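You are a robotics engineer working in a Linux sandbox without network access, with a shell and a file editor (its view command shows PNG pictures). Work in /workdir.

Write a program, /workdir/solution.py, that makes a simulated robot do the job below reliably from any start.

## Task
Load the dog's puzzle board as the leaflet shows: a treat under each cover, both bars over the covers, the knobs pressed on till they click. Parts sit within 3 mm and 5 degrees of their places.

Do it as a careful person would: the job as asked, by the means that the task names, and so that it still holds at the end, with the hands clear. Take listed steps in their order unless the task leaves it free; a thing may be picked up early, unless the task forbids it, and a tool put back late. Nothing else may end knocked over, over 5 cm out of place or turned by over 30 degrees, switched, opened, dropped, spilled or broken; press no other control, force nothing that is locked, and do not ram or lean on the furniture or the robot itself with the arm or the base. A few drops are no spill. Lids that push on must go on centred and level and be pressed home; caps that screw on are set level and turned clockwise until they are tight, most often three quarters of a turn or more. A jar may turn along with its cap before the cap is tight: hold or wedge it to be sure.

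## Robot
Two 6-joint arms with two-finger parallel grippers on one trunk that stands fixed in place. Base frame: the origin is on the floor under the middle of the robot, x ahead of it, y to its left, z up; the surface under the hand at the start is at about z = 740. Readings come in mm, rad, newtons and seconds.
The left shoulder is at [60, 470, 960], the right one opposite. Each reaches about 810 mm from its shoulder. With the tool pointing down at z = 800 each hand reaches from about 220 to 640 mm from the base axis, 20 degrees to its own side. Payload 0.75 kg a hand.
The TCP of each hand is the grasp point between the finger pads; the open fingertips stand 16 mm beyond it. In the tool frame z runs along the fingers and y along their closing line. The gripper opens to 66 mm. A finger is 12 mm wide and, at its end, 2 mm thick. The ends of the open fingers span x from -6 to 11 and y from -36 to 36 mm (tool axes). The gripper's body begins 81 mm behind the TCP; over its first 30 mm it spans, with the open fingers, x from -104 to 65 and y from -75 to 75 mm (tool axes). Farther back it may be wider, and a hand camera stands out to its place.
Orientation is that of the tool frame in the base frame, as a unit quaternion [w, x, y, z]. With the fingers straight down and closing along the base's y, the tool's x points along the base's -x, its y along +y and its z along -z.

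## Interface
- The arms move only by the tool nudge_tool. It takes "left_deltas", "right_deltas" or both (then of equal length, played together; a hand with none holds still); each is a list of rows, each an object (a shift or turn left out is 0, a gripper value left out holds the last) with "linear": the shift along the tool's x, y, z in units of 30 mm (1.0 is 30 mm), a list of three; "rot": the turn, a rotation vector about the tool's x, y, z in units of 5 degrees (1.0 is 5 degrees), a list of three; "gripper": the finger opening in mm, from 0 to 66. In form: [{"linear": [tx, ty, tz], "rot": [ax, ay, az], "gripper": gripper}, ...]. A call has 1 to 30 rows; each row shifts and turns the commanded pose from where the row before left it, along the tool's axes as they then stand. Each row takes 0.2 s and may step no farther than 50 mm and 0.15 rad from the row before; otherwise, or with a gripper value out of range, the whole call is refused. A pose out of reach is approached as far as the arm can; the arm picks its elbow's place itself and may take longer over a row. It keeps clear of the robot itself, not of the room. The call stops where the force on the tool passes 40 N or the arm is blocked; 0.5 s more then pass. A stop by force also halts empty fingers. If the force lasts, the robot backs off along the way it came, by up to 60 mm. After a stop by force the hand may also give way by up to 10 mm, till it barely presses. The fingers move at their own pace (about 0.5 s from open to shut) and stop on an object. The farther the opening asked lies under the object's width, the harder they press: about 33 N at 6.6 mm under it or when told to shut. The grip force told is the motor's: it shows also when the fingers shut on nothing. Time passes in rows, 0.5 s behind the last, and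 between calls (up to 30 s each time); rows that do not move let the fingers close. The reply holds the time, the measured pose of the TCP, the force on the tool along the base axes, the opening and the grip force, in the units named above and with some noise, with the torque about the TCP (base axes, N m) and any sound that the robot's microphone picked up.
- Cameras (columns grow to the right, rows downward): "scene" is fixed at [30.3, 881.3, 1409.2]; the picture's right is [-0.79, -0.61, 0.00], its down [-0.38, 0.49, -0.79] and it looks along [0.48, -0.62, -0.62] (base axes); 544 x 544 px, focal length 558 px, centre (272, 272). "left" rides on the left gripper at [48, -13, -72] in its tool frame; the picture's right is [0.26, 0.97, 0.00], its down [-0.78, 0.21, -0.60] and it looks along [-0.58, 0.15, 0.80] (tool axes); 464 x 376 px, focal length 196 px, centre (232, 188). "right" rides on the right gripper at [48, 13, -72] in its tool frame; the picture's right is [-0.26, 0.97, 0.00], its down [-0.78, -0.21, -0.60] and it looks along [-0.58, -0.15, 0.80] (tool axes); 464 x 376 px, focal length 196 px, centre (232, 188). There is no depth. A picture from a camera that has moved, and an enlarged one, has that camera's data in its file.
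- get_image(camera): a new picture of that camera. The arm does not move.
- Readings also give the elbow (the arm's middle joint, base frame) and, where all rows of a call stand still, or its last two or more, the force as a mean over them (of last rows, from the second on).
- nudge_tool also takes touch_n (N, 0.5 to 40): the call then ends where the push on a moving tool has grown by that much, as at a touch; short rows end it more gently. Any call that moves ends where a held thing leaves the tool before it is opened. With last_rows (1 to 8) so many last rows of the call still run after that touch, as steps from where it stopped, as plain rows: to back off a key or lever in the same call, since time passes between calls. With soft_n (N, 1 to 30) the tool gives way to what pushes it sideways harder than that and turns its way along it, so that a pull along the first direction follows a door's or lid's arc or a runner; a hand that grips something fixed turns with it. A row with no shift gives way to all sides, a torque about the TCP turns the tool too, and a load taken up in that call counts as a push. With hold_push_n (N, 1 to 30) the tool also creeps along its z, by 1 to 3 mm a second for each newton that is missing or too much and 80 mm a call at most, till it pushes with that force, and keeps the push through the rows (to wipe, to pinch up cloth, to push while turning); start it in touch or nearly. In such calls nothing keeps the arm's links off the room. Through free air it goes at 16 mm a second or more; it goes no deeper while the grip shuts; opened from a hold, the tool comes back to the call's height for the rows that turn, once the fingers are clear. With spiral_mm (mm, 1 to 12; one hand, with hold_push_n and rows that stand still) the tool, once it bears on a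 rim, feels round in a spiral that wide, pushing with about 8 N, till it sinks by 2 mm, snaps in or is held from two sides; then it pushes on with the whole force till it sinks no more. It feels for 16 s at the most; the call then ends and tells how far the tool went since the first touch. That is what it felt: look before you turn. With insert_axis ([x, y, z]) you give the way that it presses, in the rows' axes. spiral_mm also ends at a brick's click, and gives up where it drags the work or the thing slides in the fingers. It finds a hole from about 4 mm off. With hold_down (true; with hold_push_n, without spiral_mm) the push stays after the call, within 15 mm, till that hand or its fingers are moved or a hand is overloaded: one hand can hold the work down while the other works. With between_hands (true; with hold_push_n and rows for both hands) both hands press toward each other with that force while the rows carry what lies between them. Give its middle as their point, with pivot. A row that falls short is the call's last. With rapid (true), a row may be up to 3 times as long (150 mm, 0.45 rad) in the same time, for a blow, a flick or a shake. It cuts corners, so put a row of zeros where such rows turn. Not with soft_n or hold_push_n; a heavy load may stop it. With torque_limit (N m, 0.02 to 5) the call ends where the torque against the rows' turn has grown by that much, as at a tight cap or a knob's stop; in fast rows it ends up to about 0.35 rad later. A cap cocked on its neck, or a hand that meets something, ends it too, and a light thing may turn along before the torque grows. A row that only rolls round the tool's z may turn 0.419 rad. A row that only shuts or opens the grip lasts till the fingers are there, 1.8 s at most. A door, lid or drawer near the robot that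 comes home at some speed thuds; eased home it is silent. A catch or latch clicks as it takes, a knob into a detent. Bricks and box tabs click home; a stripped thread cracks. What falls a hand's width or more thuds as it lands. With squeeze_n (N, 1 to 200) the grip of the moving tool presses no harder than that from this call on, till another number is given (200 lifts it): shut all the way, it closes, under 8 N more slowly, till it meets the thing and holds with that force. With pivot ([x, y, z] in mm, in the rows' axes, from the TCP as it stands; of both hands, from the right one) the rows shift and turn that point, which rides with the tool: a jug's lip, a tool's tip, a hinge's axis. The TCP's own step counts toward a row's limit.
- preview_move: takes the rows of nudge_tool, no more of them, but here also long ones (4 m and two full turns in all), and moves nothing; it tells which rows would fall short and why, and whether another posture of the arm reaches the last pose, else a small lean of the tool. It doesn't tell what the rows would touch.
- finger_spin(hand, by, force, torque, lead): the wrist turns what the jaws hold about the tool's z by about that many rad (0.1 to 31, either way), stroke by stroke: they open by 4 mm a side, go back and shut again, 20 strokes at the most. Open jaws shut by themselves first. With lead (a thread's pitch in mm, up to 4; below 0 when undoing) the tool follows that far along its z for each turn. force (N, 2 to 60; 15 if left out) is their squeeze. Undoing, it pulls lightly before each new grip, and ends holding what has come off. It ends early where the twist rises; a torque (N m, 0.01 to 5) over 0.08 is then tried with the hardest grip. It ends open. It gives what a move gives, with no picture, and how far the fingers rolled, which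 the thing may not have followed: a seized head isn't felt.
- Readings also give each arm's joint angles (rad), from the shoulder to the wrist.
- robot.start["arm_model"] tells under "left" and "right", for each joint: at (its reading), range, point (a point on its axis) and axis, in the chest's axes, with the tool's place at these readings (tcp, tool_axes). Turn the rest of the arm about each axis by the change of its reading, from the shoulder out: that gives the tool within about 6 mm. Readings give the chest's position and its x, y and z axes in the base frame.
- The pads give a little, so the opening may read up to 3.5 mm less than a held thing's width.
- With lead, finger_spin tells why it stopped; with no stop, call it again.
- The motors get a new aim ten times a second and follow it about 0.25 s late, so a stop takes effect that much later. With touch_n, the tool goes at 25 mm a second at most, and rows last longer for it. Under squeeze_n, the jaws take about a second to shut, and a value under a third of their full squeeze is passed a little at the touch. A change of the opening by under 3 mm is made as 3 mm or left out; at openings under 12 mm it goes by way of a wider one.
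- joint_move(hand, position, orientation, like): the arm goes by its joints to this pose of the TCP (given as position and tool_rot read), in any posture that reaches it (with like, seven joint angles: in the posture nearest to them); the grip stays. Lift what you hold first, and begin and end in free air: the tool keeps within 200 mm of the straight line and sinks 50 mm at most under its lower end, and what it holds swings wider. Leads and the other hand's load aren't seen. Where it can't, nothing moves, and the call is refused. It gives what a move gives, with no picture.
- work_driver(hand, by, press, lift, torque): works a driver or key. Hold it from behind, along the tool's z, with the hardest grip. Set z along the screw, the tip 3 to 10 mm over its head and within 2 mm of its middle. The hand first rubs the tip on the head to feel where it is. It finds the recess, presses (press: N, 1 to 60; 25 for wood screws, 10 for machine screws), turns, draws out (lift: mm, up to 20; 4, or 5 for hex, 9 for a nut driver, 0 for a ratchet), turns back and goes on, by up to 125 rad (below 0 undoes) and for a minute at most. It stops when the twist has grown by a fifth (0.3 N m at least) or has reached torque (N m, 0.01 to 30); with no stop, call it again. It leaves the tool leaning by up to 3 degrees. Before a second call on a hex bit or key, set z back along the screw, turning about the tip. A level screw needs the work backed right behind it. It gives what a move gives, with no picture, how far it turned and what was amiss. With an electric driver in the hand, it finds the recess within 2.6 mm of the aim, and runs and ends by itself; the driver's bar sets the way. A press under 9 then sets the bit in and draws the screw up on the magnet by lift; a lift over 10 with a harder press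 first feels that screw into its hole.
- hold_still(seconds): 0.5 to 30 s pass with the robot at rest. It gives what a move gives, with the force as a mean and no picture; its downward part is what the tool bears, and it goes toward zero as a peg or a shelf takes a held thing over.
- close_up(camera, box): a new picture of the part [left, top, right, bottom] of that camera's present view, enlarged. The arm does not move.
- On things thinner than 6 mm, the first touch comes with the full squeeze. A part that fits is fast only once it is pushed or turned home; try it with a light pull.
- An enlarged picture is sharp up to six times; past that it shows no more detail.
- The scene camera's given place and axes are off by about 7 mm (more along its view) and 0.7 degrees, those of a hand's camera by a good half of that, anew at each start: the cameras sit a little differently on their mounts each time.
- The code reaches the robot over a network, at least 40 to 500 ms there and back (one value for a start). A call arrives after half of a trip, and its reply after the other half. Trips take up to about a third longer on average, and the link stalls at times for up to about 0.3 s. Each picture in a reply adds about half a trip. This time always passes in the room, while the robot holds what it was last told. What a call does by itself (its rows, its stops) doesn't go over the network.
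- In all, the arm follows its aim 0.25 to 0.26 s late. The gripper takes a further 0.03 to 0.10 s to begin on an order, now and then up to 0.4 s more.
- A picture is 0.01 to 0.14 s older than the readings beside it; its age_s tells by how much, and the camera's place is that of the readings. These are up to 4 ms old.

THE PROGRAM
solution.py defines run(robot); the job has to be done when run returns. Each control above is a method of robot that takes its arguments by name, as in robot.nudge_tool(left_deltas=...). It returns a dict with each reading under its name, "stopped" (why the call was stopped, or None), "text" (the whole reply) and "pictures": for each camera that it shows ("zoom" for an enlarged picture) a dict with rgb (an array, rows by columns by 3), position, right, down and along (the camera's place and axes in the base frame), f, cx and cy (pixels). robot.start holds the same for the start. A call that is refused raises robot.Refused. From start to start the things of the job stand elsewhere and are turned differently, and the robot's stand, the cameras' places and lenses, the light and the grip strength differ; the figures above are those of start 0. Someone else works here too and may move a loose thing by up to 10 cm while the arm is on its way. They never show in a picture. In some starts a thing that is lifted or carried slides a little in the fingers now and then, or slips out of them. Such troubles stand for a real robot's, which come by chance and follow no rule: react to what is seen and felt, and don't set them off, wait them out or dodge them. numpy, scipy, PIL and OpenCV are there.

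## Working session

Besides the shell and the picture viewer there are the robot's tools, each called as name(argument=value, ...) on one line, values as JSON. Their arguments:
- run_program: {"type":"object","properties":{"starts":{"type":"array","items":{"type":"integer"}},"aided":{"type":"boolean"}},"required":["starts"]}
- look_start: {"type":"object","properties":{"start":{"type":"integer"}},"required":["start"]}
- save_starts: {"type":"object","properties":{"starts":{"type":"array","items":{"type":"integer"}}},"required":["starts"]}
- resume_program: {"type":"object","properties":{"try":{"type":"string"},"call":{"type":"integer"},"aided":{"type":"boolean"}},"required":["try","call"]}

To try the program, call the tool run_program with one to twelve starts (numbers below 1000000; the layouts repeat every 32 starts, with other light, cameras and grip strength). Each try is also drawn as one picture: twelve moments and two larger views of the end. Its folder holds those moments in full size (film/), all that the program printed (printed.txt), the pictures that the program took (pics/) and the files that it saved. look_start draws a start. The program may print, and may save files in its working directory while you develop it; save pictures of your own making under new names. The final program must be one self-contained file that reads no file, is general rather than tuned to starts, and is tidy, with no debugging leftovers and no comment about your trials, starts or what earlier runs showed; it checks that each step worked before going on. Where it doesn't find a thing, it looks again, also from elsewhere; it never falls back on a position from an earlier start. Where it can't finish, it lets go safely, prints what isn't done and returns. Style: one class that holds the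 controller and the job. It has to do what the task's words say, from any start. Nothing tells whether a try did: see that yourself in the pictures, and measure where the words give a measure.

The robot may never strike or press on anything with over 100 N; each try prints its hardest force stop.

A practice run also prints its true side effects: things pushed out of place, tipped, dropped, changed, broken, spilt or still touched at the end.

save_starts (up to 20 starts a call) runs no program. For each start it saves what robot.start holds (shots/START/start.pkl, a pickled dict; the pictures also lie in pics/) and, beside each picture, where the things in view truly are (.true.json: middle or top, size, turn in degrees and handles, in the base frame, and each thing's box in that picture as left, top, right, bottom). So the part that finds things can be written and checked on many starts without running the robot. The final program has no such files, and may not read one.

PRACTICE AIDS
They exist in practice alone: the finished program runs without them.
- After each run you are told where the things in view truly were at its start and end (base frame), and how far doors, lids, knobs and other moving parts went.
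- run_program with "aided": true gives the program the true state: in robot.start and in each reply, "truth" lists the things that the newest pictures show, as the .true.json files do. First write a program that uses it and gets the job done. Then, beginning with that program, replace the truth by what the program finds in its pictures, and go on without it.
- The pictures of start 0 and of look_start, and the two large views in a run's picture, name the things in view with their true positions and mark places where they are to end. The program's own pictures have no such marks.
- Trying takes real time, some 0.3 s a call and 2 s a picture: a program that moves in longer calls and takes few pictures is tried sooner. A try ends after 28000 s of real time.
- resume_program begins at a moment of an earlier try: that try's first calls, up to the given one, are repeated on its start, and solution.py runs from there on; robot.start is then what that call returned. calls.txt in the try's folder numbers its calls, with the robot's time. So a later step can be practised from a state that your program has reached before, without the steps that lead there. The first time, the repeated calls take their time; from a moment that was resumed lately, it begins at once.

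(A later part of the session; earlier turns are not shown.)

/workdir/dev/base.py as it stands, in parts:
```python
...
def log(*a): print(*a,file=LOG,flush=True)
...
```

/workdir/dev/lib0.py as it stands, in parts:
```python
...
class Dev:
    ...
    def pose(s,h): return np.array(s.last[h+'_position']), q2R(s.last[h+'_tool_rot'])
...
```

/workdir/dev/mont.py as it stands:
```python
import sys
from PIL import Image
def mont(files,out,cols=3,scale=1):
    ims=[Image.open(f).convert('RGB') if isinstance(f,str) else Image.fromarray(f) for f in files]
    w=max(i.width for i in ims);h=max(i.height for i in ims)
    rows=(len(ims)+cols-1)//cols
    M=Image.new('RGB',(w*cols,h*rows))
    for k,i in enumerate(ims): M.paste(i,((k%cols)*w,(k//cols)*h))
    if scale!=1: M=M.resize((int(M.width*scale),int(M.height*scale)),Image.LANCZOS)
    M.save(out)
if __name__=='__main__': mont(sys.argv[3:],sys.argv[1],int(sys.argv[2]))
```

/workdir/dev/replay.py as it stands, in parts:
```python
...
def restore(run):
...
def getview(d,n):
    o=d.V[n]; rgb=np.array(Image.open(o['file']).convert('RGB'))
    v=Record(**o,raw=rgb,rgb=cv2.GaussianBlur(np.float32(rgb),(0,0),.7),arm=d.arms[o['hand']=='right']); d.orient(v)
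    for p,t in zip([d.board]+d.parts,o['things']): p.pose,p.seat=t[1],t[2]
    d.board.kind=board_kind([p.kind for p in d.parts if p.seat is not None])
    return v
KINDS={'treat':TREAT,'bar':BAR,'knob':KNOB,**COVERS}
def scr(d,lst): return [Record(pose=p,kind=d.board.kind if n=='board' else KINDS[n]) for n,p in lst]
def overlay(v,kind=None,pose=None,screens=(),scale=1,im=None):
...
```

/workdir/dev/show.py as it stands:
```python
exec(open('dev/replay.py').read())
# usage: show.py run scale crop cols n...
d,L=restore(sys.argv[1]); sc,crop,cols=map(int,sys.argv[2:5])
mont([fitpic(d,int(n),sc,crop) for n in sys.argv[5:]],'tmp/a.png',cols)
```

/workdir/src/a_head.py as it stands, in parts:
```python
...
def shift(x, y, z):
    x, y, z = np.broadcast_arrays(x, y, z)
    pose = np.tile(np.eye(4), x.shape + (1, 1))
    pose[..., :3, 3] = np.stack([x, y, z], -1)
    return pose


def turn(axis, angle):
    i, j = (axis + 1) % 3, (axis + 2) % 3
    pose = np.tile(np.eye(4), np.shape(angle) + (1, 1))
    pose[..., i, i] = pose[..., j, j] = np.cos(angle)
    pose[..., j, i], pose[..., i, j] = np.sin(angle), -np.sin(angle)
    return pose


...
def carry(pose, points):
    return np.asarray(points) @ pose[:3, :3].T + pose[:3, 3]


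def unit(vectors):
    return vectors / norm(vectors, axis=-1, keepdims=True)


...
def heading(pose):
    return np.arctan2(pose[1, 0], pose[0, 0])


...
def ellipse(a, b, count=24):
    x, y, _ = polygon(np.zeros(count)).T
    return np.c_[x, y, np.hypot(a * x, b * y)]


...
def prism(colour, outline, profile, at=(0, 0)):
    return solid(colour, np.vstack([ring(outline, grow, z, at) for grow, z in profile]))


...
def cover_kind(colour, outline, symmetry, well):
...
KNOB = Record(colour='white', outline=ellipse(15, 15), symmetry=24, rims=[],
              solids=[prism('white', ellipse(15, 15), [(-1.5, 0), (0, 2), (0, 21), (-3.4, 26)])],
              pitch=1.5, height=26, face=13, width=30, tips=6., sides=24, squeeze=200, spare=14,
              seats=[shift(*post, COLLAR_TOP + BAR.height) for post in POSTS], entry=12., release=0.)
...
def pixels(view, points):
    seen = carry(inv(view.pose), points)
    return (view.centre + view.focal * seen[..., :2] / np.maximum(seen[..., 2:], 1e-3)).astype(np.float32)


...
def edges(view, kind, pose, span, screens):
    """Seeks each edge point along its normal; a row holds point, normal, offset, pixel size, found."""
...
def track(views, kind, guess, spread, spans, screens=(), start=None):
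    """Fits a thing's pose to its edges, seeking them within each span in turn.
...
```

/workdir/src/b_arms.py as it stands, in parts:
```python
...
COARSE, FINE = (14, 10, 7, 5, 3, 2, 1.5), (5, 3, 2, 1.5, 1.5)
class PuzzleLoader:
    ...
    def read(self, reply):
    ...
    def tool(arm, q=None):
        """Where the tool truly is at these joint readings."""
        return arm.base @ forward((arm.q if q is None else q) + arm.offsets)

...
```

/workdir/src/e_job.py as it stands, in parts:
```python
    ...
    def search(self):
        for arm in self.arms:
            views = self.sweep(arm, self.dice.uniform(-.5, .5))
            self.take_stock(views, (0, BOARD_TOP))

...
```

```bash
cd /workdir && sed -n '/RESULT bar/,$p' runs/020_start3/log.txt | cut -c1-230 | head -32; sed -n '/RESULT bar/,$p' runs/016_start5/log.txt | cut -c1-230 | head -30; python3 dev/show.py 020_start3 1 0 4 519 522 731 733 743; 
```

```text
   RESULT bar [ 2.3  0.3 -0.5  0.6  0.2 -0.4]
[730] APPROACH bar right at [ 549.2 -205.1  737.8] 179 lean 10 gap 42 t 1433.0
      [731] glide right miss [ 2.3 -0.6  2.8] q [0.5 1.1 0.6 0.1 1.6 0.5] dq [ -0.0 -11.7  11.7  -7.9 -14.5  -2.4] way [-1.0  1.0  1.0  1.0 -1.0 -1.0]
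      [732] grip 42 -> 42.5 0.0 moved [0.5 0.0 2.7]
   [733] refit bar True score 0.94 share 0.97 n1 moved [ 0.9 -3.7  1.6  0.2  0.3  0.6] z -0.8
      [734] glide right miss [ 0.0 -1.6 -4.9] q [0.5 1.1 0.6 0.1 1.5 0.5] dq [ -2.7  -2.7  21.9   0.4 -22.0   0.9] way [ 1.0  1.0  1.0 -1.0 -1.0 -1.0]
   [735] refit bar True score 0.96 share 0.95 n1 moved [-0.2 -0.1  0.1  0.2 -0.3 -0.1] z -0.7
      [736] trim [ 0.3 -0.6 -7.6 -0.1  0.2 -0.5] -> [ 1.0 -1.1  1.4 -0.1  0.3  0.1] dq [  0.9   6.1  18.0   1.4 -26.5   8.2] daim [  0.0  12.8   0.0  -3.0 -11.3  15.3] F [4.0 1.0 2.0]
      [737] trim [ 1.0 -1.1 -8.3 -0.1  0.3  0.1] -> [ 1.0  1.1  1.1  0.5  0.2 -0.1] dq [ 0.2 17.7 -3.5 -9.9 -8.0 -3.0] daim [  0.0  13.8   0.0  -6.7 -14.9 -10.0] F [-1.0  0.0  0.0]
      [738] trim [ 1.0  1.1 -7.2  0.5  0.2 -0.1] -> [ 0.3 -0.6  0.1  0.1  0.3 -0.1] dq [  0.4  14.6  -4.8   5.2 -14.9  -2.0] daim [  0.0  11.9   0.0   8.8 -18.2   0.0] F [-2.0 -2.0  1.0]
   arrived [ 0.3  0.7  0.2  0.2 -0.3 -0.1]
      [739] grip 0 -> 31.4 31.0 moved [ 0.4  0.5 -0.2]
   [740] TEXT stopped in row 6 (right hand): the held thing left the tool; the commanded pose is now the measured one | stopped in row 6 (right hand): the held thing left the tool; the commanded pose is now the measured one ["righ
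[742] SETBACK the right arm was stopped: stopped in row 6 (right hand): the held thing left the tool; the commanded pose is now the measured one
[743] SETBACK the bar is not where it was
[743] SETBACK the right arm cannot reach there
[743] SETBACK the right arm cannot reach there
[743] SETBACK the right arm cannot reach there
[743] SETBACK the right arm cannot reach there
[743] SETBACK the right arm cannot reach there
[743] SETBACK the right arm cannot reach there
[743] SETBACK the right arm cannot reach there
[743] SETBACK the right arm cannot reach there
[743] SETBACK the right arm cannot reach there
[743] SETBACK the right arm cannot reach there
   RESULT bar [ 1.2  0.0 -0.5  0.7  0.1 -0.1]
[481] APPROACH bar right at [ 566.3 -227.6  737.6] 1 lean 20 gap 54 t 866.8
      [482] glide right miss [ 0.8 -1.9 -3.9] q [ 0.5  0.7  1.4 -0.2  0.8 -2.5] dq [ -5.0   5.7   4.1   2.6 -11.0 -10.7] way [-1.0  1.0  1.0 -1.0 -1.0  1.0]
      [483] grip 54 -> 54.6 0.2 moved [-0.5  0.1 -0.7]
   [484] refit bar True score 0.92 share 0.98 n1 moved [-1.3 -1.6  1.5  0.1 -0.3 -0.0] z -1.9
      [485] glide right miss [-0.9 -1.3 -1.5] q [ 0.5  0.7  1.4 -0.3  0.7 -2.5] dq [-0.9 -1.1  8.7 -4.6 -7.6  1.7] way [-1.0  1.0  1.0 -1.0 -1.0  1.0]
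   [486] refit bar True score 0.94 share 0.94 n1 moved [-0.0  0.3  0.1 -0.1 -0.0 -0.0] z -1.7
      [487] trim [-1.4 -0.3 -4.4 -0.2 -0.3  0.1] -> [ 0.6 -0.4  0.7 -0.2 -0.2 -0.0] dq [  1.9   4.9  11.7  -6.2 -17.6   7.4] daim [  0.0   7.8   0.0   8.7  -0.9 -10.8] F [1.0 0.0 2.0]
      [488] trim [ 0.6 -0.4 -8.6 -0.2 -0.2 -0.0] -> [ 1.4 -0.5  1.5 -0.2 -0.4 -0.1] dq [ -0.0  19.6   1.2  -2.1 -18.2   4.0] daim [  0.0  17.9   0.0 -16.9 -18.0  18.5] F [2.0 1.0 1.0]
      [489] trim [ 1.4 -0.5 -7.2 -0.2 -0.4 -0.1] -> [ 0.1  1.8  0.0  0.1 -0.1  0.1] dq [ -2.1  15.2   0.3 -19.0 -15.1  17.0] daim [  0.0  15.7   0.0 -16.3 -19.5  15.7] F [0.0 0.0 1.0]
   arrived [-0.1  1.8 -0.0 -0.1 -0.1  0.1]
      [490] grip 0 -> 31.4 25.4 moved [ 0.3 -0.8 -0.6]
      [491] glide right miss [-1.6 -0.5  0.5] q [ 0.5  0.7  1.4 -0.2  0.7 -2.5] dq [ 0.7 -7.5 13.2 -2.8 -8.9  0.5] way [-1.0 -1.0 -1.0  1.0  1.0 -1.0]
   [492] refit bar True score 0.80 share 0.70 n2 moved [ 0.2 -2.3 -0.7 -1.5 -0.0 -0.1] z 47.2
[492] FIT bar right [-5.0 46.0 44.0] lean 20
   [494] TEXT stopped in row 13 (right hand): the held thing left the tool; the commanded pose is now the measured one | right joints allow a turn about the tool's z of: [1.396, -4.538] stopped in row 13 (right hand): the held thi
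[496] SETBACK the right arm was stopped: stopped in row 13 (right hand): the held thing left the tool; the commanded pose is now the measured one
[497] SETBACK the bar is not where it was
      [498] glide right miss [-0.5 -2.9 -1.3] q [-0.2 -0.2  2.1 -0.0  1.2 -0.0] dq [-11.2   4.4   0.1   1.7  -1.2 -13.8] way [-1.0 -1.0  1.0 -1.0  1.0 -1.0]
      [499] glide left miss [-1.7  0.3 -3.9] q [0.4 0.2 1.5 0.0 1.4 0.3] dq [ 4.2  0.1 13.2 -4.0 -9.7  7.7] way [ 1.0  1.0 -1.0  1.0  1.0  1.0]
      [501] glide left miss [0.4 0.6 0.9] q [-0.3  0.2  1.5  0.0  1.4  0.4] dq [ 0.4 -5.4  4.1  2.4 -6.9  1.1] way [-1.0  1.0  1.0 -1.0 -1.0  1.0]
      [503] glide left miss [ 0.6  0.5 -2.3] q [-0.9  0.2  1.6  0.0  1.4  0.4] dq [-1.5  3.2  3.7  6.8 -4.6 -1.7] way [-1.0 -1.0  1.0 -1.0 -1.0  1.0]
      [505] glide left miss [-0.7 -0.7 -4.1] q [-0.6  0.3  1.5 -0.2  0.9  0.5] dq [-0.5  3.8  8.0 -5.4 -9.4  5.1] way [ 1.0  1.0 -1.0 -1.0 -1.0  1.0]
      [507] glide left miss [2.2 0.7 6.0] q [-0.1  0.3  1.5 -0.2  0.9  0.5] dq [  2.8  -3.1 -13.0  -1.8   6.6  -1.5] way [ 1.0  1.0  1.0 -1.0 -1.0  1.0]
      [509] glide left miss [0.2 0.9 1.3] q [ 0.3  0.3  1.5 -0.2  0.9  0.5] dq [ 2.7 -4.4  4.9 -5.2 -9.1  2.2] way [ 1.0  1.0 -1.0 -1.0  1.0  1.0]
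      [511] glide left miss [ 0.1 -1.1 -0.3] q [ 0.2 -0.2  2.1 -0.0  1.2  0.1] dq [ 0.4  2.0 -1.1 -6.6  2.4  5.9] way [-1.0 -1.0  1.0  1.0  1.0 -1.0]
      [512] glide right miss [-0.5 -0.2 -2.0] q [-0.5  0.2  1.6  0.0  1.5  0.4] dq [ 1.9  0.1  6.7 -6.0 -7.2  4.8] way [-1.0  1.0 -1.0  1.0  1.0  1.0]
      [514] glide right miss [ 1.5 -0.3  6.2] q [0.1 0.2 1.6 0.0 1.4 0.4] dq [ -3.4  -6.8 -11.9   4.3   8.0 -10.4] way [ 1.0  1.0  1.0 -1.0 -1.0  1.0]
      [516] glide right miss [-2.6  1.5 -3.6] q [0.7 0.2 1.6 0.0 1.5 0.4] dq [ 5.9  4.3  6.7  2.2 -3.8 11.0] way [ 1.0 -1.0 -1.0 -1.0  1.0 -1.0]
      [518] glide right miss [-0.2 -0.7  0.7] q [ 0.7  0.3  1.4 -0.3  1.0  0.6] dq [ 1.5 -3.8  4.8 -7.8 -2.5  3.1] way [-1.0  1.0 -1.0 -1.0 -1.0  1.0]Traceback (most recent call last):
  File "/workdir/dev/show.py", line 4, in <module>
    mont([fitpic(d,int(n),sc,crop) for n in sys.argv[5:]],'tmp/a.png',cols)
          ~~~~~~^^^^^^^^^^^^^^^^^^
  File "<string>", line 38, in fitpic
  File "<string>", line 21, in getview
KeyError: 731
```

```bash
cd /workdir && sed -n '/^\[486\] FIT/,/^\[534\]/p' runs/020_start3/log.txt | tail -32 | cut -c1-200; python3 dev/show.py 020_start3 3 150 4 519 522 655 681 2>&1 | tail -1; grep -E "refit round" runs/020_start3/log.txt | cut -c1-140
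```

```text
BEFORE [-2.5 -1.2 12.5  0.0  0.1  0.0] world [-1.8  1.8 12.6] F [ 0.5 -0.6  1.0] t 1013.3
      [512] trim [-0.7 -0.1 -6.3 -0.1 -0.0 -0.0] -> [-0.0 -0.2 -1.8  0.1 -0.1  0.3] dq [  0.9   9.2   5.2  -6.7 -14.6  12.0] daim [  0.0  17.0   0.0  -4.9 -11.2   4.4] F [ 0.0 -0.0  2.0]
      [513] trim [ 0.0  0.0 -8.1 -0.0  0.0 -0.0] -> [-0.9  0.3 -2.7  0.1 -0.2 -0.4] dq [  4.3  14.7   0.1  -7.2 -14.2   4.0] daim [  0.0  21.8   0.0  -1.7 -16.4   2.3] F [1.0 0.0 8.0]
      [514] trim [ 0.0  0.0 -2.7 -0.0  0.0  0.0] -> [-0.7  0.5 -1.5  0.1  0.0  0.0] dq [ 1.2  3.8 -1.2 -1.3 -4.0  3.0] daim [ 0.0  7.2  0.0 -0.6 -5.6  0.9] F [-0.0  1.0 12.0]
      [515] trim [ 0.0  0.0 -1.5  0.0  0.0  0.0] -> [-0.1  0.0 -1.3 -0.0 -0.0 -0.0] dq [ 0.1  1.0 -0.4  0.0 -0.3  0.0] daim [ 0.0  4.1  0.0 -0.4 -3.2  0.5] F [-0.0  5.0 15.0]
DOWN [-1.2 -0.4  1.2 -0.4 -0.1  0.0] world [-0.8  0.9  1.3] F [-0.5  4.6 14.6] t 1018.9
      [517] grip 28 -> 27.6 0.0 moved [ 0.4 -0.1  0.2]
      [518] glide left miss [-1.2  0.5  0.3] q [-1.0  0.2  2.0 -0.1  0.9  0.8] dq [-2.8 -5.2  6.6  1.8 -5.1 -5.3] way [ 0.0 -1.0 -1.0  1.0  1.0 -1.0]
   [519] refit board True score 0.86 share 1.02 n2 moved [-0.3  0.7 -0.4  0.7 -0.2  0.5] z 0.3
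   [519] refit round cover True score 0.87 share 0.86 n2 moved [-2.5  0.8  3.3 -0.0 -2.0  0.7] z 33.8
   RESULT round cover [-2.5  0.8  3.3 -0.0 -2.0  0.7]
[519] SETBACK the round cover does not sit right
[519] APPROACH round cover left at [244.9 147.8 774.1] -67 lean 0 gap 36 t 1023.5
      [520] glide left miss [-2.9 -0.1  1.4] q [-1.1  0.2  2.0  0.0  1.0  0.7] dq [-6.1 -6.4  3.7 -1.8  2.5  1.1] way [-1.0 -1.0  1.0  1.0  1.0 -1.0]
      [521] grip 36 -> 35.8 0.0 moved [-0.4  0.5  0.1]
   [522] refit round cover False score 0.64 share 0.51 n2 moved [ 1.7 -0.7 -1.0  0.1  0.1 -4.1] z 32.8
[522] SETBACK the round cover is not where it was
[522] APPROACH pentagon cover left at [336.2 467.9 739.5] 9 lean 5 gap 36 t 1027.5
      [523] glide left miss [-1.3 -0.5  0.2] q [-0.0  0.1  2.3  0.1  0.9  0.1] dq [ 0.4 -1.9  2.1 -4.2  3.4  5.5] way [ 1.0  1.0  1.0  1.0 -1.0 -1.0]
      [524] grip 36 -> 35.8 0.1 moved [-0.2  0.1 -0.1]
   [525] refit pentagon cover True score 1.00 share 1.13 n1 moved [ 1.0 -0.4 -0.9 -0.2 -0.3 -0.5] z -1.7
      [526] glide left miss [-0.9  0.4 -1.6] q [-0.0  0.2  2.3  0.0  0.7  0.2] dq [-0.0  2.2  5.2  3.0 -8.2  2.8] way [ 1.0  1.0  1.0 -1.0 -1.0  1.0]
   [527] refit pentagon cover True score 0.99 share 1.03 n1 moved [ 0.3  0.3  0.1 -0.2 -0.2  0.0] z -1.6
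      [528] trim [-0.5  0.1 -4.5 -0.1 -0.3 -0.2] -> [-0.2  0.7  0.3 -0.1 -0.4  0.1] dq [ -2.1  14.3   3.2   0.4 -16.4   2.9] daim [ 0.0 15.2  0.0  0.7 -9.3  3.7] F [0.0 2.0 2.0]
      [529] trim [-0.2  0.7 -8.9 -0.1 -0.4  0.1] -> [-0.5 -0.3 -0.2 -0.0  0.1  0.3] dq [  3.6  22.8  10.2   0.3 -42.4   8.0] daim [  3.2  22.9  10.9  -1.3 -41.0   3.0] F [ 2.0 -1.0  2.0]
      [530] trim [-0.5 -0.3 -9.0 -0.0  0.1  0.3] -> [ 0.8 -0.4  0.1 -0.2 -0.3 -0.6] dq [ -0.6  30.2   1.8   2.7 -24.2 -19.0] daim [  0.0  30.7   0.0  -1.8 -23.6 -12.2] F [1.0 0.0 2.0]
      [531] trim [ 0.8 -0.4 -8.9 -0.2 -0.3 -0.6] -> [ 1.4  0.7  1.2  0.2 -0.6  0.5] dq [ -0.1  34.2   0.5  -8.0 -29.5  25.0] daim [  0.0  29.9   0.0  -2.5 -30.3  19.6] F [0.0 0.0 2.0]
   arrived [ 1.1 -0.8  1.4  0.2  0.6  0.5]
      [532] grip 0 -> 12.5 30.9 moved [-0.1 -0.0 -0.1]
      [533] glide left miss [0.4 0.2 0.2] q [-0.0  0.1  2.3  0.0  0.8  0.2] dq [ -3.3  -2.9   2.6   7.8  -5.4 -11.3] way [ 1.0 -1.0 -1.0 -1.0  1.0  1.0]
   [534] refit pentagon cover True score 0.85 share 0.59 n2 moved [-0.2 -0.6  0.8 -1.1  0.1  0.7] z 49.2
[534] FIT pentagon cover left [-46.0  46.0  30.0] lean 6
KeyError: 655
   [477] refit round cover True score 0.93 share 1.06 n1 moved [-0.4  0.6 -1.8  0.1 -0.1  2.3] z -3.3
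   [479] refit round cover True score 0.92 share 1.00 n1 moved [-0.2  0.1  0.6  0.1 -0.1  2.9] z -2.8
   [486] refit round cover True score 0.97 share 0.71 n1 moved [ 0.1 -0.5  0.6 -0.0 -0.2 -1.1] z 50.2
   [488] refit round cover True score 0.93 share 0.68 n1 moved [-0.1 -0.2 -6.3 -0.7 -1.2  1.5] z 73.3
   [490] refit round cover False score 0.86 share 0.68 n2 moved [ 0.4 -0.3 -0.3 -2.3 -3.3 -0.4] z 54.7
   [498] refit round cover False score 0.88 share 0.69 n1 moved [-0.2 -0.2  2.5 -1.5 -3.3  0.9] z 59.2
   [507] refit round cover True score 0.95 share 0.75 n1 moved [-3.5  2.3  2.9  1.3  0.7 -2.5] z 58.7
   [519] refit round cover True score 0.87 share 0.86 n2 moved [-2.5  0.8  3.3 -0.0 -2.0  0.7] z 33.8
   [522] refit round cover False score 0.64 share 0.51 n2 moved [ 1.7 -0.7 -1.0  0.1  0.1 -4.1] z 32.8
   [647] refit round cover True score 0.87 share 0.99 n2 moved [-0.9  1.1 -2.4  0.2  0.0 -0.1] z 35.7
   [649] refit round cover True score 0.96 share 1.00 n1 moved [-0.0  0.2  0.7  0.2  0.0  0.8] z 36.4
   [656] refit round cover True score 0.82 share 0.57 n2 moved [ 0.2  2.2  1.5 -0.7  0.3  0.4] z 86.2
   [658] refit round cover True score 0.83 share 0.57 n2 moved [ 0.2  0.2  0.1  0.9 -0.7  0.8] z 78.0
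   [660] refit round cover False score 0.80 share 0.56 n2 moved [-0.2 -0.1  0.2  0.2  0.0  0.4] z 53.3
   [666] refit round cover True score 0.96 share 0.66 n1 moved [ 0.4  0.3  0.2 -0.7  0.1 -0.8] z 52.4
   [674] refit round cover True score 1.00 share 0.68 n1 moved [ 1.2  0.7  2.1  3.9 -2.4  3.8] z 55.7
   [685] refit round cover True score 1.00 share 0.90 n1 moved [-0.5 -0.3  1.3  0.4 -0.2  1.2] z 30.3
```

```bash
cd /workdir && python3 dev/show.py 020_start3 2 170 4 488 490 519 522 649 656 666 685 2>&1 | tail -1
```

```text
(no output)
```

View /workdir/tmp/a.png

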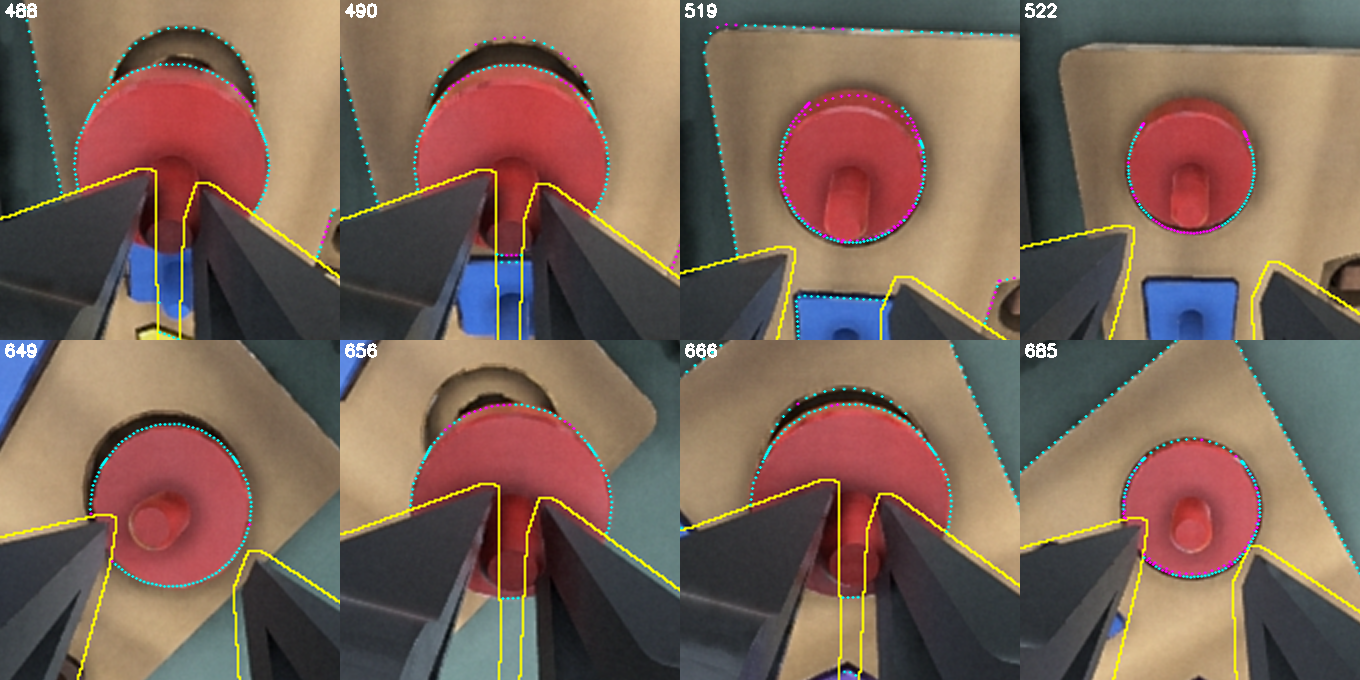

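```bash
cd /workdir && cat > dev/w1.py <<'E'
exec(open('dev/replay.py').read())
import re
for run in sys.argv[1:]:
    d,L=restore(run); lines=open(f'runs/{run}/log.txt').read().split('\n')
    for i,l in enumerate(lines):
        if 'FIT treat' in l:
            j=next(k for k in range(i+1,len(lines)) if re.match(r'\[\d+\]',lines[k]))
            blk=lines[i:j]; seat=np.array(re.findall(r'-?\d+\.\d',l)[:2],float)
            w=[b for b in blk if 'WELL' in b and np.allclose(np.array(re.findall(r'-?\d+\.\d+',b)[:2],float),seat)]
            if not w: continue
            n=int(re.search(r'\[(\d+)\]',w[-1])[1]); x=np.array(re.findall(r'-?\d+\.\d+',w[-1]),float)
            v=getview(d,n); T=d.tool(v.arm,v.q); R=(inv(T)@d.board.pose)[:3,:3]
            last=[b for b in blk if 'trim' in b][-1]; g=[b for b in blk if 'grip' in b][-1]
            arr=[b for b in lines[:i] if 'arrived' in b][-1]; gr=[b for b in lines[:i] if 'grip 0' in b][-1]
            ga=[b.split('refit treat')[1][:17]+b.split('moved')[1][:16] for b in lines[i-2:j] if 'refit treat' in b]
            print(run[4:],n,l.split('lean')[1],'sc',x[2:4],'off tool',R@x[4:7],'yaw',x[9],'|last',last.split('->')[1][:17],'|',g.split('grip')[1][:],'|',arr[10:28],gr.split('->')[1][:9],'gauges',sum('True' in a for a in ga))
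E
python3 dev/w1.py 016_start5 016_start7 016_start14 016_start3 | cut -c1-230
```

```text
start5 103  0 sc [1. 1.] off tool [-1.1 -0.7 -0.2] yaw 0.1 |last  [-0.8 -0.6 -0.2  |  21.5 -> 19.3 0.1 moved [-0.9  0.1  0.2] |  [-0.4  0.2  1.8    16.2 5.0 gauges 2
start5 129  4 sc [0.97 0.97] off tool [-2.62  0.42 -0.26] yaw -2.2 |last  [ 1.0 -0.9 -0.9  |  21.5 -> 19.6 0.1 moved [0.3 0.9 0.9] |  [ 4.2  2.3  3.9 -  16.0 5.1 gauges 1
start5 159  10 sc [1. 1.] off tool [-4.73 -0.32  0.16] yaw -2.8 |last  [ 1.0 -0.6  0.0  |  21.5 -> 18.5 0.0 moved [0.4 0.7 0.8] |  [ 3.9  0.4  4.3    16.0 5.3 gauges 2
start5 185  15 sc [0.98 0.98] off tool [-1.99  0.11 -0.09] yaw -0.6 |last  [ 0.4 -0.2  0.4  |  21.5 -> 21.6 0.0 moved [0.1 0.4 0.7] |  [0.6 0.5 0.9 0.3   16.0 4.9 gauges 3
start5 213  20 sc [1. 1.] off tool [-3.68 -0.74  0.66] yaw 1.1 |last  [ 0.3 -0.3 -1.6  |  21.5 -> 21.0 0.1 moved [-0.6  0.6  0.6] |  [ 0.9  0.5  1.2    16.2 5.0 gauges 3
start5 242  19 sc [0.95 0.95] off tool [-3.82  0.43  0.58] yaw 0.1 |last  [-0.3 -0.4 -0.1  |  21.5 -> 18.5 0.0 moved [0.0 0.2 0.4] |  [ 0.3  0.2  2.5 -  16.5 2.7 gauges 3
start7 127  1 sc [0.95 0.95] off tool [ 0.83 -0.69 -1.09] yaw -0.4 |last  [ 0.1  0.9  0.1  |  21.5 -> 20.0 0.0 moved [-0.7  0.5  0.6] |  [-0.4  0.1  0.1 -  15.9 6.0 gauges 1
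start7 149  1 sc [0.98 0.98] off tool [-0.6 -0.3 -0.5] yaw 1.4 |last  [-0.4  0.3 -0.6  |  21.5 -> 19.2 0.0 moved [-1.2  0.5  0.4] |  [ 0.3 -0.0 -0.6 -  15.9 6.4 gauges 0
start7 181  5 sc [0.98 0.98] off tool [-0.35 -0.   -0.57] yaw 0.0 |last  [-0.2 -0.3  0.5  |  21.5 -> 19.2 0.1 moved [-0.7  0.2  0.5] |  [ 2.3 -0.8  1.9 -  15.9 6.7 gauges 2
start7 206  14 sc [0.92 0.92] off tool [-3.13 -0.75 -0.51] yaw 1.3 |last  [-0.4 -1.3 -1.1  |  21.5 -> 19.2 0.1 moved [-0.8  0.5  0.8] |  [ 2.3 -0.4  1.8    15.9 6.0 gauges 3
start7 236  19 sc [0.98 0.98] off tool [-3.09  0.73 -0.13] yaw 2.7 |last  [ 0.7 -0.5  0.0  |  21.5 -> 19.6 0.0 moved [-0.3  0.7  1.3] |  [1.7 0.0 0.3 0.0   15.9 6.1 gauges 3
start7 263  25 sc [0.98 0.98] off tool [-1.82  0.4  -0.59] yaw -0.6 |last  [ 0.1 -0.2  0.0  |  21.5 -> 20.7 0.0 moved [-0.0  0.5  2.5] |  [ 0.4  1.6 -0.1    15.9 5.6 gauges 0
start14 120  1 sc [0.98 0.98] off tool [-0.89  0.01 -0.61] yaw -2.7 |last  [ 0.1 -0.4 -0.3  |  21.5 -> 18.9 0.1 moved [-0.0  0.6  1.3] |  [ 0.4 -0.0 -0.0 -  16.0 6.2 gauges 0
start14 142  0 sc [0.98 0.98] off tool [ 0.7   0.3  -0.09] yaw 0.8 |last  [-0.4  0.7  0.6  |  21.5 -> 19.5 0.0 moved [-0.2  1.2  0.9] |  [ 1.2 -1.6  1.0    16.0 6.1 gauges 1
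start14 173  0 sc [1. 1.] off tool [ 0.   0.6 -0.3] yaw 0.2 |last  [ 0.4  0.5  0.9  |  21.5 -> 18.2 0.0 moved [-0.1  0.6  1.1] |  [ 0.7 -1.5  1.2    16.3 3.9 gauges 0
start14 200  9 sc [1. 1.] off tool [-2.72 -0.79 -0.59] yaw -1.0 |last  [ 0.3 -0.5  0.1  |  21.5 -> 19.5 0.0 moved [0.1 0.6 0.4] |  [ 1.6 -0.1  1.1    16.0 5.7 gauges 2
start14 229  14 sc [1. 1.] off tool [-2.72 -0.18 -0.15] yaw 0.1 |last  [-0.2 -0.7 -1.1  |  21.5 -> 20.5 0.1 moved [-0.2  1.2  1.4] |  [ 2.7  0.6  1.3 -  16.0 6.4 gauges 3
start14 255  26 sc [0.94 0.94] off tool [-2.85 -1.67  0.81] yaw -1.3 |last  [-0.6 -0.6  0.5  |  21.5 -> 21.1 0.0 moved [0.3 1.2 1.4] |  [-0.4  0.8 -1.0 -  16.3 4.4 gauges 1
start3 150  0 sc [1. 1.] off tool [-1.3   0.8   0.21] yaw 1.6 |last  [ 0.4  0.3  0.1  |  21.5 -> 19.9 0.0 moved [0.1 0.4 0.5] |  [ 0.8 -0.7 -0.0 -  15.8 5.3 gauges 2
start3 177  0 sc [1. 1.] off tool [-1.9   0.22  0.1 ] yaw -0.5 |last  [-0.5 -1.0 -1.1  |  21.5 -> 19.9 0.1 moved [ 0.3  0.6 -0.4] |  [ 1.9 -1.4  1.2    16.3 4.1 gauges 1
start3 204  11 sc [1. 1.] off tool [-2.03 -0.78 -0.56] yaw 0.3 |last  [-0.7 -0.6  0.0  |  21.5 -> 20.4 0.1 moved [-1.2  0.3  0.6] |  [-0.0 -0.2  0.5 -  16.1 5.3 gauges 1
start3 248  10 sc [1. 1.] off tool [-3.35  0.24 -0.02] yaw -0.1 |last  [-0.4 -0.7 -1.3  |  21.5 -> 17.3 0.1 moved [-0.2  0.4  0.5] |  [ 2.3 -1.5  3.2    15.8 5.6 gauges 1
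start3 272  25 sc [0.94 0.94] off tool [-3.65  0.31  0.66] yaw 0.7 |last  [ 0.2 -1.1  0.8  |  21.5 -> 17.8 0.1 moved [0.0 0.3 0.6] |  [ 0.0  1.0 -0.5 -  15.8 6.3 gauges 2
start3 299  20 sc [0.98 0.98] off tool [-1.26  0.51  0.01] yaw 0.3 |last  [0.5 0.6 1.6 0.3 |  21.5 -> 20.6 0.1 moved [0.6 0.0 2.0] |  [-1.7 -0.8  0.3 -  15.8 6.3 gauges 2
```

```bash
cd /workdir && grep -h "refit knob" runs/016_start{3,7,14}/log.txt runs/019*/log.txt | cut -c1-120 | awk '$NF<10' ; python3 dev/show.py 019_start3 6 80 3 590 592 620 586 627 631 2>&1 | tail -1
```

```text
   [558] refit knob True score 0.98 share 1.48 n1 moved [ 1.4  0.0 -2.2  0.0 -0.2  0.4] z -2.9
   [560] refit knob True score 1.00 share 1.46 n1 moved [ 0.5  0.0 -0.8  0.1 -0.1  0.2] z -3.8
   [596] refit knob True score 1.00 share 1.51 n1 moved [ 2.1 -1.1 -2.2 -0.0 -0.2  1.0] z -3.3
   [598] refit knob True score 1.00 share 1.46 n1 moved [ 0.5 -0.1 -0.9  0.0 -0.0 -1.5] z -4.2
   [560] refit knob True score 1.00 share 1.41 n1 moved [ 1.3  0.5 -2.3  0.1 -0.4  0.9] z -2.8
   [562] refit knob True score 1.00 share 1.41 n1 moved [ 0.0 -0.1 -1.1  0.0 -0.1  1.7] z -3.9
   [628] refit knob True score 1.00 share 1.41 n1 moved [ 1.3  0.9 -1.4  0.0 -0.2 -0.6] z -1.9
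   [630] refit knob True score 1.00 share 1.41 n1 moved [ 0.5  0.2 -0.9  0.1 -0.1 -0.5] z -2.8
   [590] refit knob True score 1.00 share 1.48 n1 moved [ 2.2 -1.1 -2.4 -0.0 -0.1 -0.7] z -3.4
   [592] refit knob True score 1.00 share 1.46 n1 moved [ 0.6 -0.3 -0.7  0.0  0.1  0.6] z -4.1
   [598] refit knob True score 1.00 share 1.48 n1 moved [-0.5  0.5  0.2  0.1  0.0 -0.5] z -4.0
   [600] refit knob True score 1.00 share 1.48 n1 moved [ 0.7  0.1 -0.2  0.1  0.1 -0.5] z -4.2
   [614] refit knob True score 1.00 share 1.46 n1 moved [-0.1  2.9 -1.3 -0.0 -0.0  0.5] z -3.3
   [618] refit knob True score 1.00 share 1.41 n1 moved [-0.8 -0.7  0.2 -0.2 -0.1 -0.8] z -3.0
   [620] refit knob True score 1.00 share 1.41 n1 moved [-0.2  0.1 -0.2 -0.1  0.0 -0.1] z -3.3
```

View /workdir/tmp/a.png

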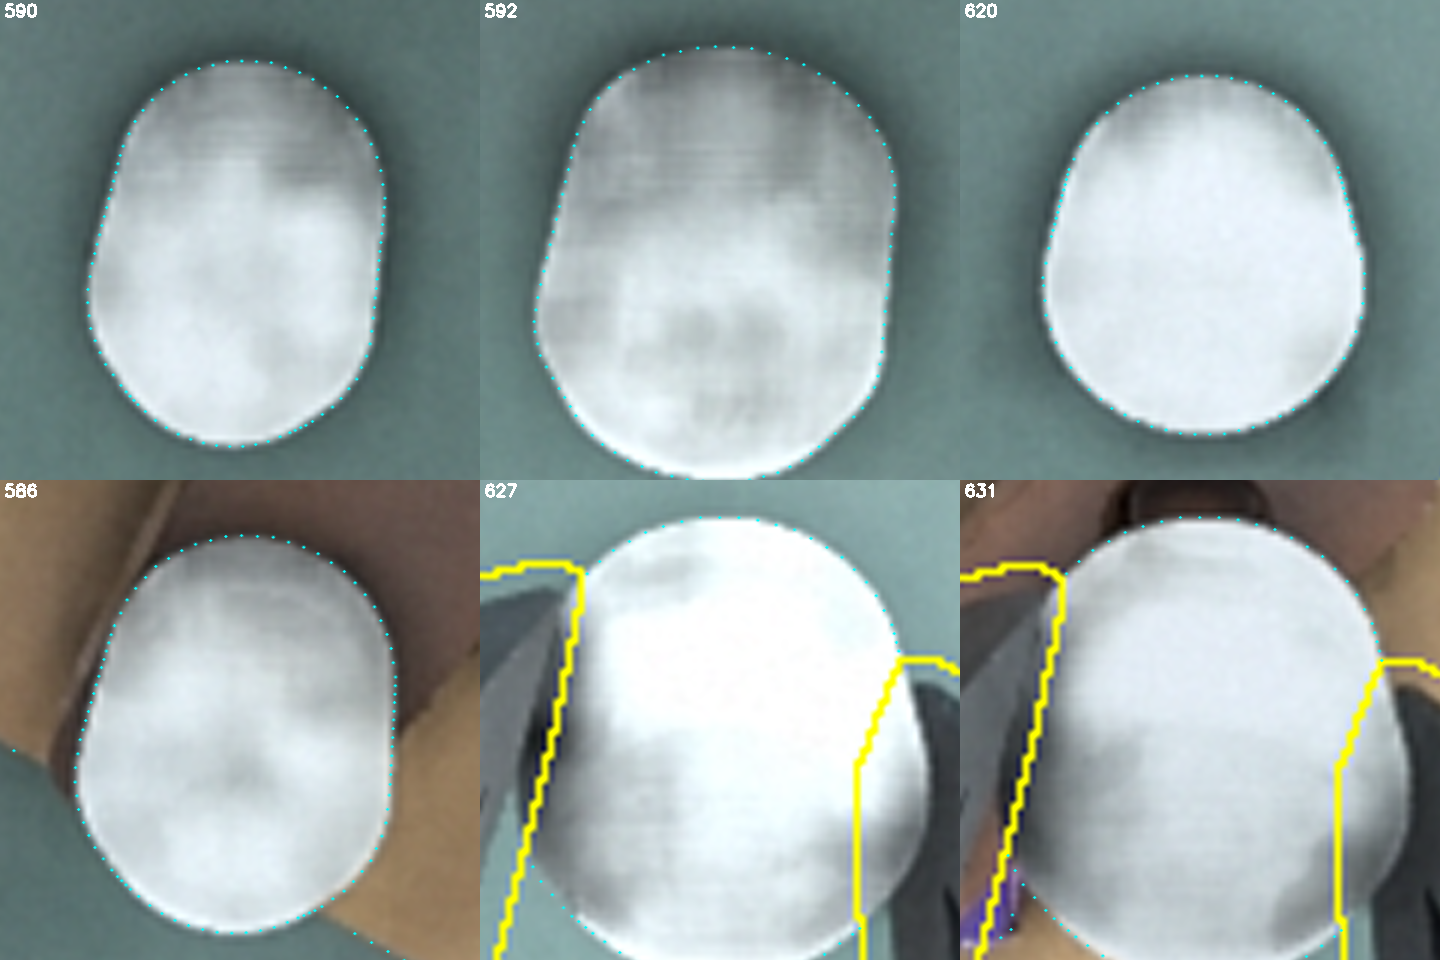

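```bash
cd /workdir && cat > dev/z1.py <<'E'
exec(open('dev/replay.py').read())
import collections
def trial(kinds,runs):
    S=collections.defaultdict(list)
    for run in runs:
        d,L=restore(run); P=[d.board]+d.parts
        for n,o in d.V.items():
            for k,g,p,sp,sc in o['fits']:
                if k and sp[0]==10 and abs(p[2,3]-d.table)<9 and P[k].name in kinds:
                    v=getview(d,n); g=shift(*p[:2,3],d.table)@turn(2,heading(p))
                    f=track([v],kinds[P[k].name],g,(10,30,1,10),FINE,scr(d,sc))
                    if f.score>.85: S[P[k].name].append((f.pose[2,3]-d.table,f.score,norm((v.pose-f.pose)[:3,3])))
    for k,x in S.items(): x=np.array(x); print(f'{k:16s} n{len(x)} z {x[:,0].mean():.1f} sd {x[:,0].std():.1f} score {x[:,1].mean():.3f} dist {x[:,2].mean():.0f}')
runs=['016_start3','016_start5','016_start7','016_start14']
if __name__=='__main__':
    trial(KINDS,runs)
    for r,prof in [(14.65,[(-1.5,0),(0,2),(0,21),(-3.4,26)]),(14.65,[(-1,0),(0,1.5),(0,21),(-3,25.7)]),(14.65,[(-1.5,0),(0,2),(0,22),(-3.4,26)]),(14.65,[(-1.5,0),(0,2),(0,20),(-3.4,26)])]:
        K=Record(**vars(KNOB)); K.solids=[prism('white',ellipse(r,r),prof)]; trial({'knob':K},runs)
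E
python3 dev/z1.py
```

```text
treat            n48 z 5.3 sd 0.7 score 1.000 dist 139
square cover     n8 z -0.6 sd 0.9 score 0.999 dist 162
triangle cover   n7 z -2.3 sd 0.9 score 0.994 dist 164
oval cover       n7 z -3.8 sd 1.4 score 0.915 dist 167
round cover      n8 z -2.8 sd 1.3 score 0.945 dist 166
pentagon cover   n8 z -2.2 sd 1.2 score 0.981 dist 168
hexagon cover    n8 z -1.0 sd 0.4 score 0.996 dist 161
bar              n16 z -0.7 sd 1.3 score 0.948 dist 143
knob             n8 z -3.7 sd 0.6 score 1.000 dist 155
knob             n8 z -1.2 sd 0.9 score 0.999 dist 152
knob             n8 z -1.4 sd 1.1 score 0.996 dist 152
knob             n8 z -2.3 sd 0.8 score 0.997 dist 153
knob             n8 z -0.1 sd 1.1 score 1.000 dist 151
```

```bash
cd /workdir && cat > dev/z2.py <<'E'
exec(open('dev/replay.py').read())
ims=[]
for name in sys.argv[1:]:
  for run in ['016_start3','016_start5','016_start7','016_start14']:
    d,L=restore(run); P=[d.board]+d.parts
    c=[(n,f) for n,o in d.V.items() for f in o['fits'] if P[f[0]].name.startswith(name) and f[3][0]==10]
    n,(k,g,p,sp,sc)=c[1]
    v=getview(d,n); g=shift(*p[:2,3],d.table)@turn(2,heading(p))
    f=track([v],P[k].kind,g,(10,.01,.01,10),FINE,scr(d,sc))
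    im=overlay(v,P[k].kind,f.pose,scr(d,sc),3); cc=np.int32(pixels(v,carry(f.pose,[0,0,8]))*3); h=180
    cc=np.clip(cc,h,np.array(im.shape[1::-1])-h); ims.append(im[cc[1]-h:cc[1]+h,cc[0]-h:cc[0]+h].copy())
mont(ims,'tmp/a.png',4)
E
python3 dev/z2.py oval round triangle
```

```text
(no output)
```

View /workdir/tmp/a.png

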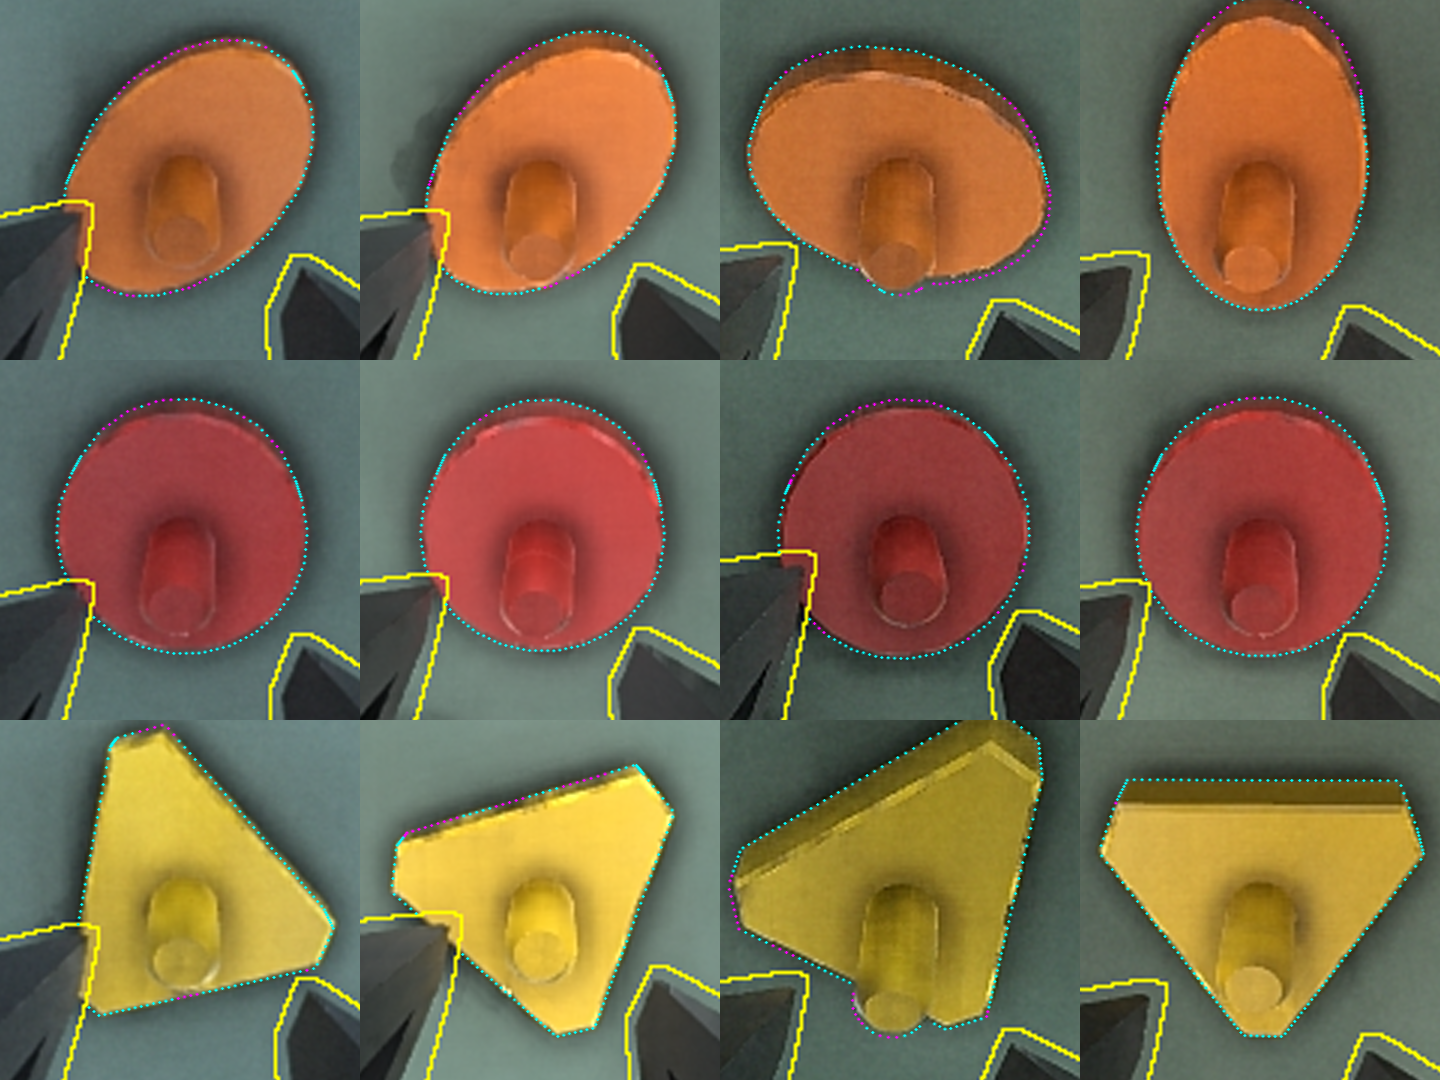

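```bash
cd /workdir && cat > dev/z3.py <<'E'
exec(open('dev/replay.py').read())
import collections
D=collections.defaultdict(list)
for run in ['016_start3','016_start5','016_start7','016_start14','020_start3']:
    d,L=restore(run); P=[d.board]+d.parts
    for n,o in d.V.items():
        for k,g,p,sp,sc in o['fits']:
            if k and sp[0]==10 and abs(p[2,3]-d.table)<9 and 'cover' in P[k].name:
                D[P[k].name].append((getview(d,n),shift(*p[:2,3],d.table)@turn(2,heading(p)),scr(d,sc)))
def ev(name,outline,prof=None):
    K0=KINDS[name]; K=cover_kind(K0.colour,outline,K0.symmetry,K0.well)
    if prof: K.solids[0]=prism(K.colour,outline,prof)
    X=[]
    for v,g,sc in D[name]:
        f=track([v],K,g,(10,30,1,10),FINE,sc); E=edges(v,K,f.pose,1.5,sc)
        X.append((f.pose[2,3]-g[2,3],f.score,np.sqrt(np.mean(np.minimum(E[:,6]**2,1)))))
    X=np.array(X); return f'z {X[:,0].mean():.1f} sd {X[:,0].std():.1f} score {X[:,1].mean():.3f} rms {X[:,2].mean():.3f}'
def inscribed(a,b,n,first=0):
    t=(np.arange(n)+first)*2*np.pi/n; p=np.c_[a*np.cos(t),b*np.sin(t)]; s=np.roll(p,-1,0)-p; nn=unit(np.c_[s[:,1],-s[:,0]]); return np.c_[nn,(nn*p).sum(1)]
if __name__=='__main__':
    for a,b in [(30.9,20.9),(30.3,20.5),(30.5,20.2),(30,20.5),(30.5,20.6),(30,20.2)]: print('oval',a,b,ev('oval cover',ellipse(a,b)))
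    for n in (16,20,24):
      for first in (0,.5):
        for a,b in [(30.5,20.5),(31,21)]: print('oval ins',n,first,a,b,ev('oval cover',inscribed(a,b,n,first)))
    for r in (25.9,25.6,25.3): print('round',r,ev('round cover',ellipse(r,r)))
    for prof in ([(-1,0),(0,1),(0,12.3),(-1,13.3)],[(-1.5,0),(0,1.5),(0,12.3),(-1,13.3)],[(-2,0),(0,2),(0,12.3),(-1,13.3)],[(-1.5,0),(0,1.5),(0,12),(-1,13)],[(-1.5,0),(0,3),(0,12),(-1,13)]):
        print(prof)
        for name in ('square cover','triangle cover','pentagon cover','hexagon cover'): print('   ',name,ev(name,KINDS[name].outline,prof))
E
python3 dev/z3.py
```

```text
oval 30.9 20.9 z -3.8 sd 1.2 score 0.915 rms 0.451
oval 30.3 20.5 z -1.1 sd 1.0 score 0.916 rms 0.446
oval 30.5 20.2 z -0.8 sd 1.0 score 0.926 rms 0.427
oval 30 20.5 z -0.4 sd 0.9 score 0.907 rms 0.468
oval 30.5 20.6 z -1.8 sd 1.0 score 0.926 rms 0.439
oval 30 20.2 z 0.5 sd 0.9 score 0.921 rms 0.438
oval ins 16 0 30.5 20.5 z 0.6 sd 0.9 score 0.924 rms 0.416
oval ins 16 0 31 21 z -2.1 sd 1.0 score 0.923 rms 0.427
oval ins 16 0.5 30.5 20.5 z 0.3 sd 1.1 score 0.913 rms 0.446
oval ins 16 0.5 31 21 z -2.3 sd 1.1 score 0.917 rms 0.448
oval ins 20 0 30.5 20.5 z 0.0 sd 1.0 score 0.917 rms 0.411
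oval ins 20 0 31 21 z -2.7 sd 1.1 score 0.919 rms 0.424
oval ins 20 0.5 30.5 20.5 z -0.2 sd 1.0 score 0.926 rms 0.425
oval ins 20 0.5 31 21 z -2.8 sd 1.1 score 0.919 rms 0.443
oval ins 24 0 30.5 20.5 z -0.4 sd 0.9 score 0.923 rms 0.415
oval ins 24 0 31 21 z -3.1 sd 1.1 score 0.921 rms 0.437
oval ins 24 0.5 30.5 20.5 z -0.4 sd 1.0 score 0.915 rms 0.425
oval ins 24 0.5 31 21 z -3.0 sd 1.1 score 0.913 rms 0.437
round 25.9 z -2.9 sd 1.2 score 0.940 rms 0.401
round 25.6 z -1.2 sd 1.1 score 0.938 rms 0.405
round 25.3 z 0.4 sd 1.0 score 0.942 rms 0.397
[(-1, 0), (0, 1), (0, 12.3), (-1, 13.3)]
    square cover z -0.6 sd 0.9 score 0.999 rms 0.230
    triangle cover z -2.4 sd 0.8 score 0.972 rms 0.299
    pentagon cover z -2.1 sd 1.1 score 0.984 rms 0.366
    hexagon cover z -1.1 sd 0.4 score 0.996 rms 0.258
[(-1.5, 0), (0, 1.5), (0, 12.3), (-1, 13.3)]
    square cover z -0.5 sd 0.9 score 1.000 rms 0.232
    triangle cover z -2.3 sd 0.9 score 0.972 rms 0.298
    pentagon cover z -2.0 sd 1.1 score 0.985 rms 0.364
    hexagon cover z -0.9 sd 0.4 score 0.996 rms 0.260
[(-2, 0), (0, 2), (0, 12.3), (-1, 13.3)]
    square cover z -0.3 sd 0.9 score 0.999 rms 0.236
    triangle cover z -2.2 sd 0.9 score 0.968 rms 0.305
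    pentagon cover z -2.0 sd 1.1 score 0.985 rms 0.358
    hexagon cover z -0.8 sd 0.4 score 0.993 rms 0.272
[(-1.5, 0), (0, 1.5), (0, 12), (-1, 13)]
    square cover z -0.1 sd 0.9 score 0.999 rms 0.235
    triangle cover z -1.9 sd 0.9 score 0.971 rms 0.302
    pentagon cover z -1.7 sd 1.1 score 0.984 rms 0.362
    hexagon cover z -0.6 sd 0.4 score 0.995 rms 0.263
[(-1.5, 0), (0, 3), (0, 12), (-1, 13)]
    square cover z 0.3 sd 1.0 score 0.995 rms 0.248
    triangle cover z -1.5 sd 0.9 score 0.973 rms 0.316
    pentagon cover z -1.5 sd 1.0 score 0.984 rms 0.346
    hexagon cover z -0.2 sd 0.4 score 0.987 rms 0.296
```

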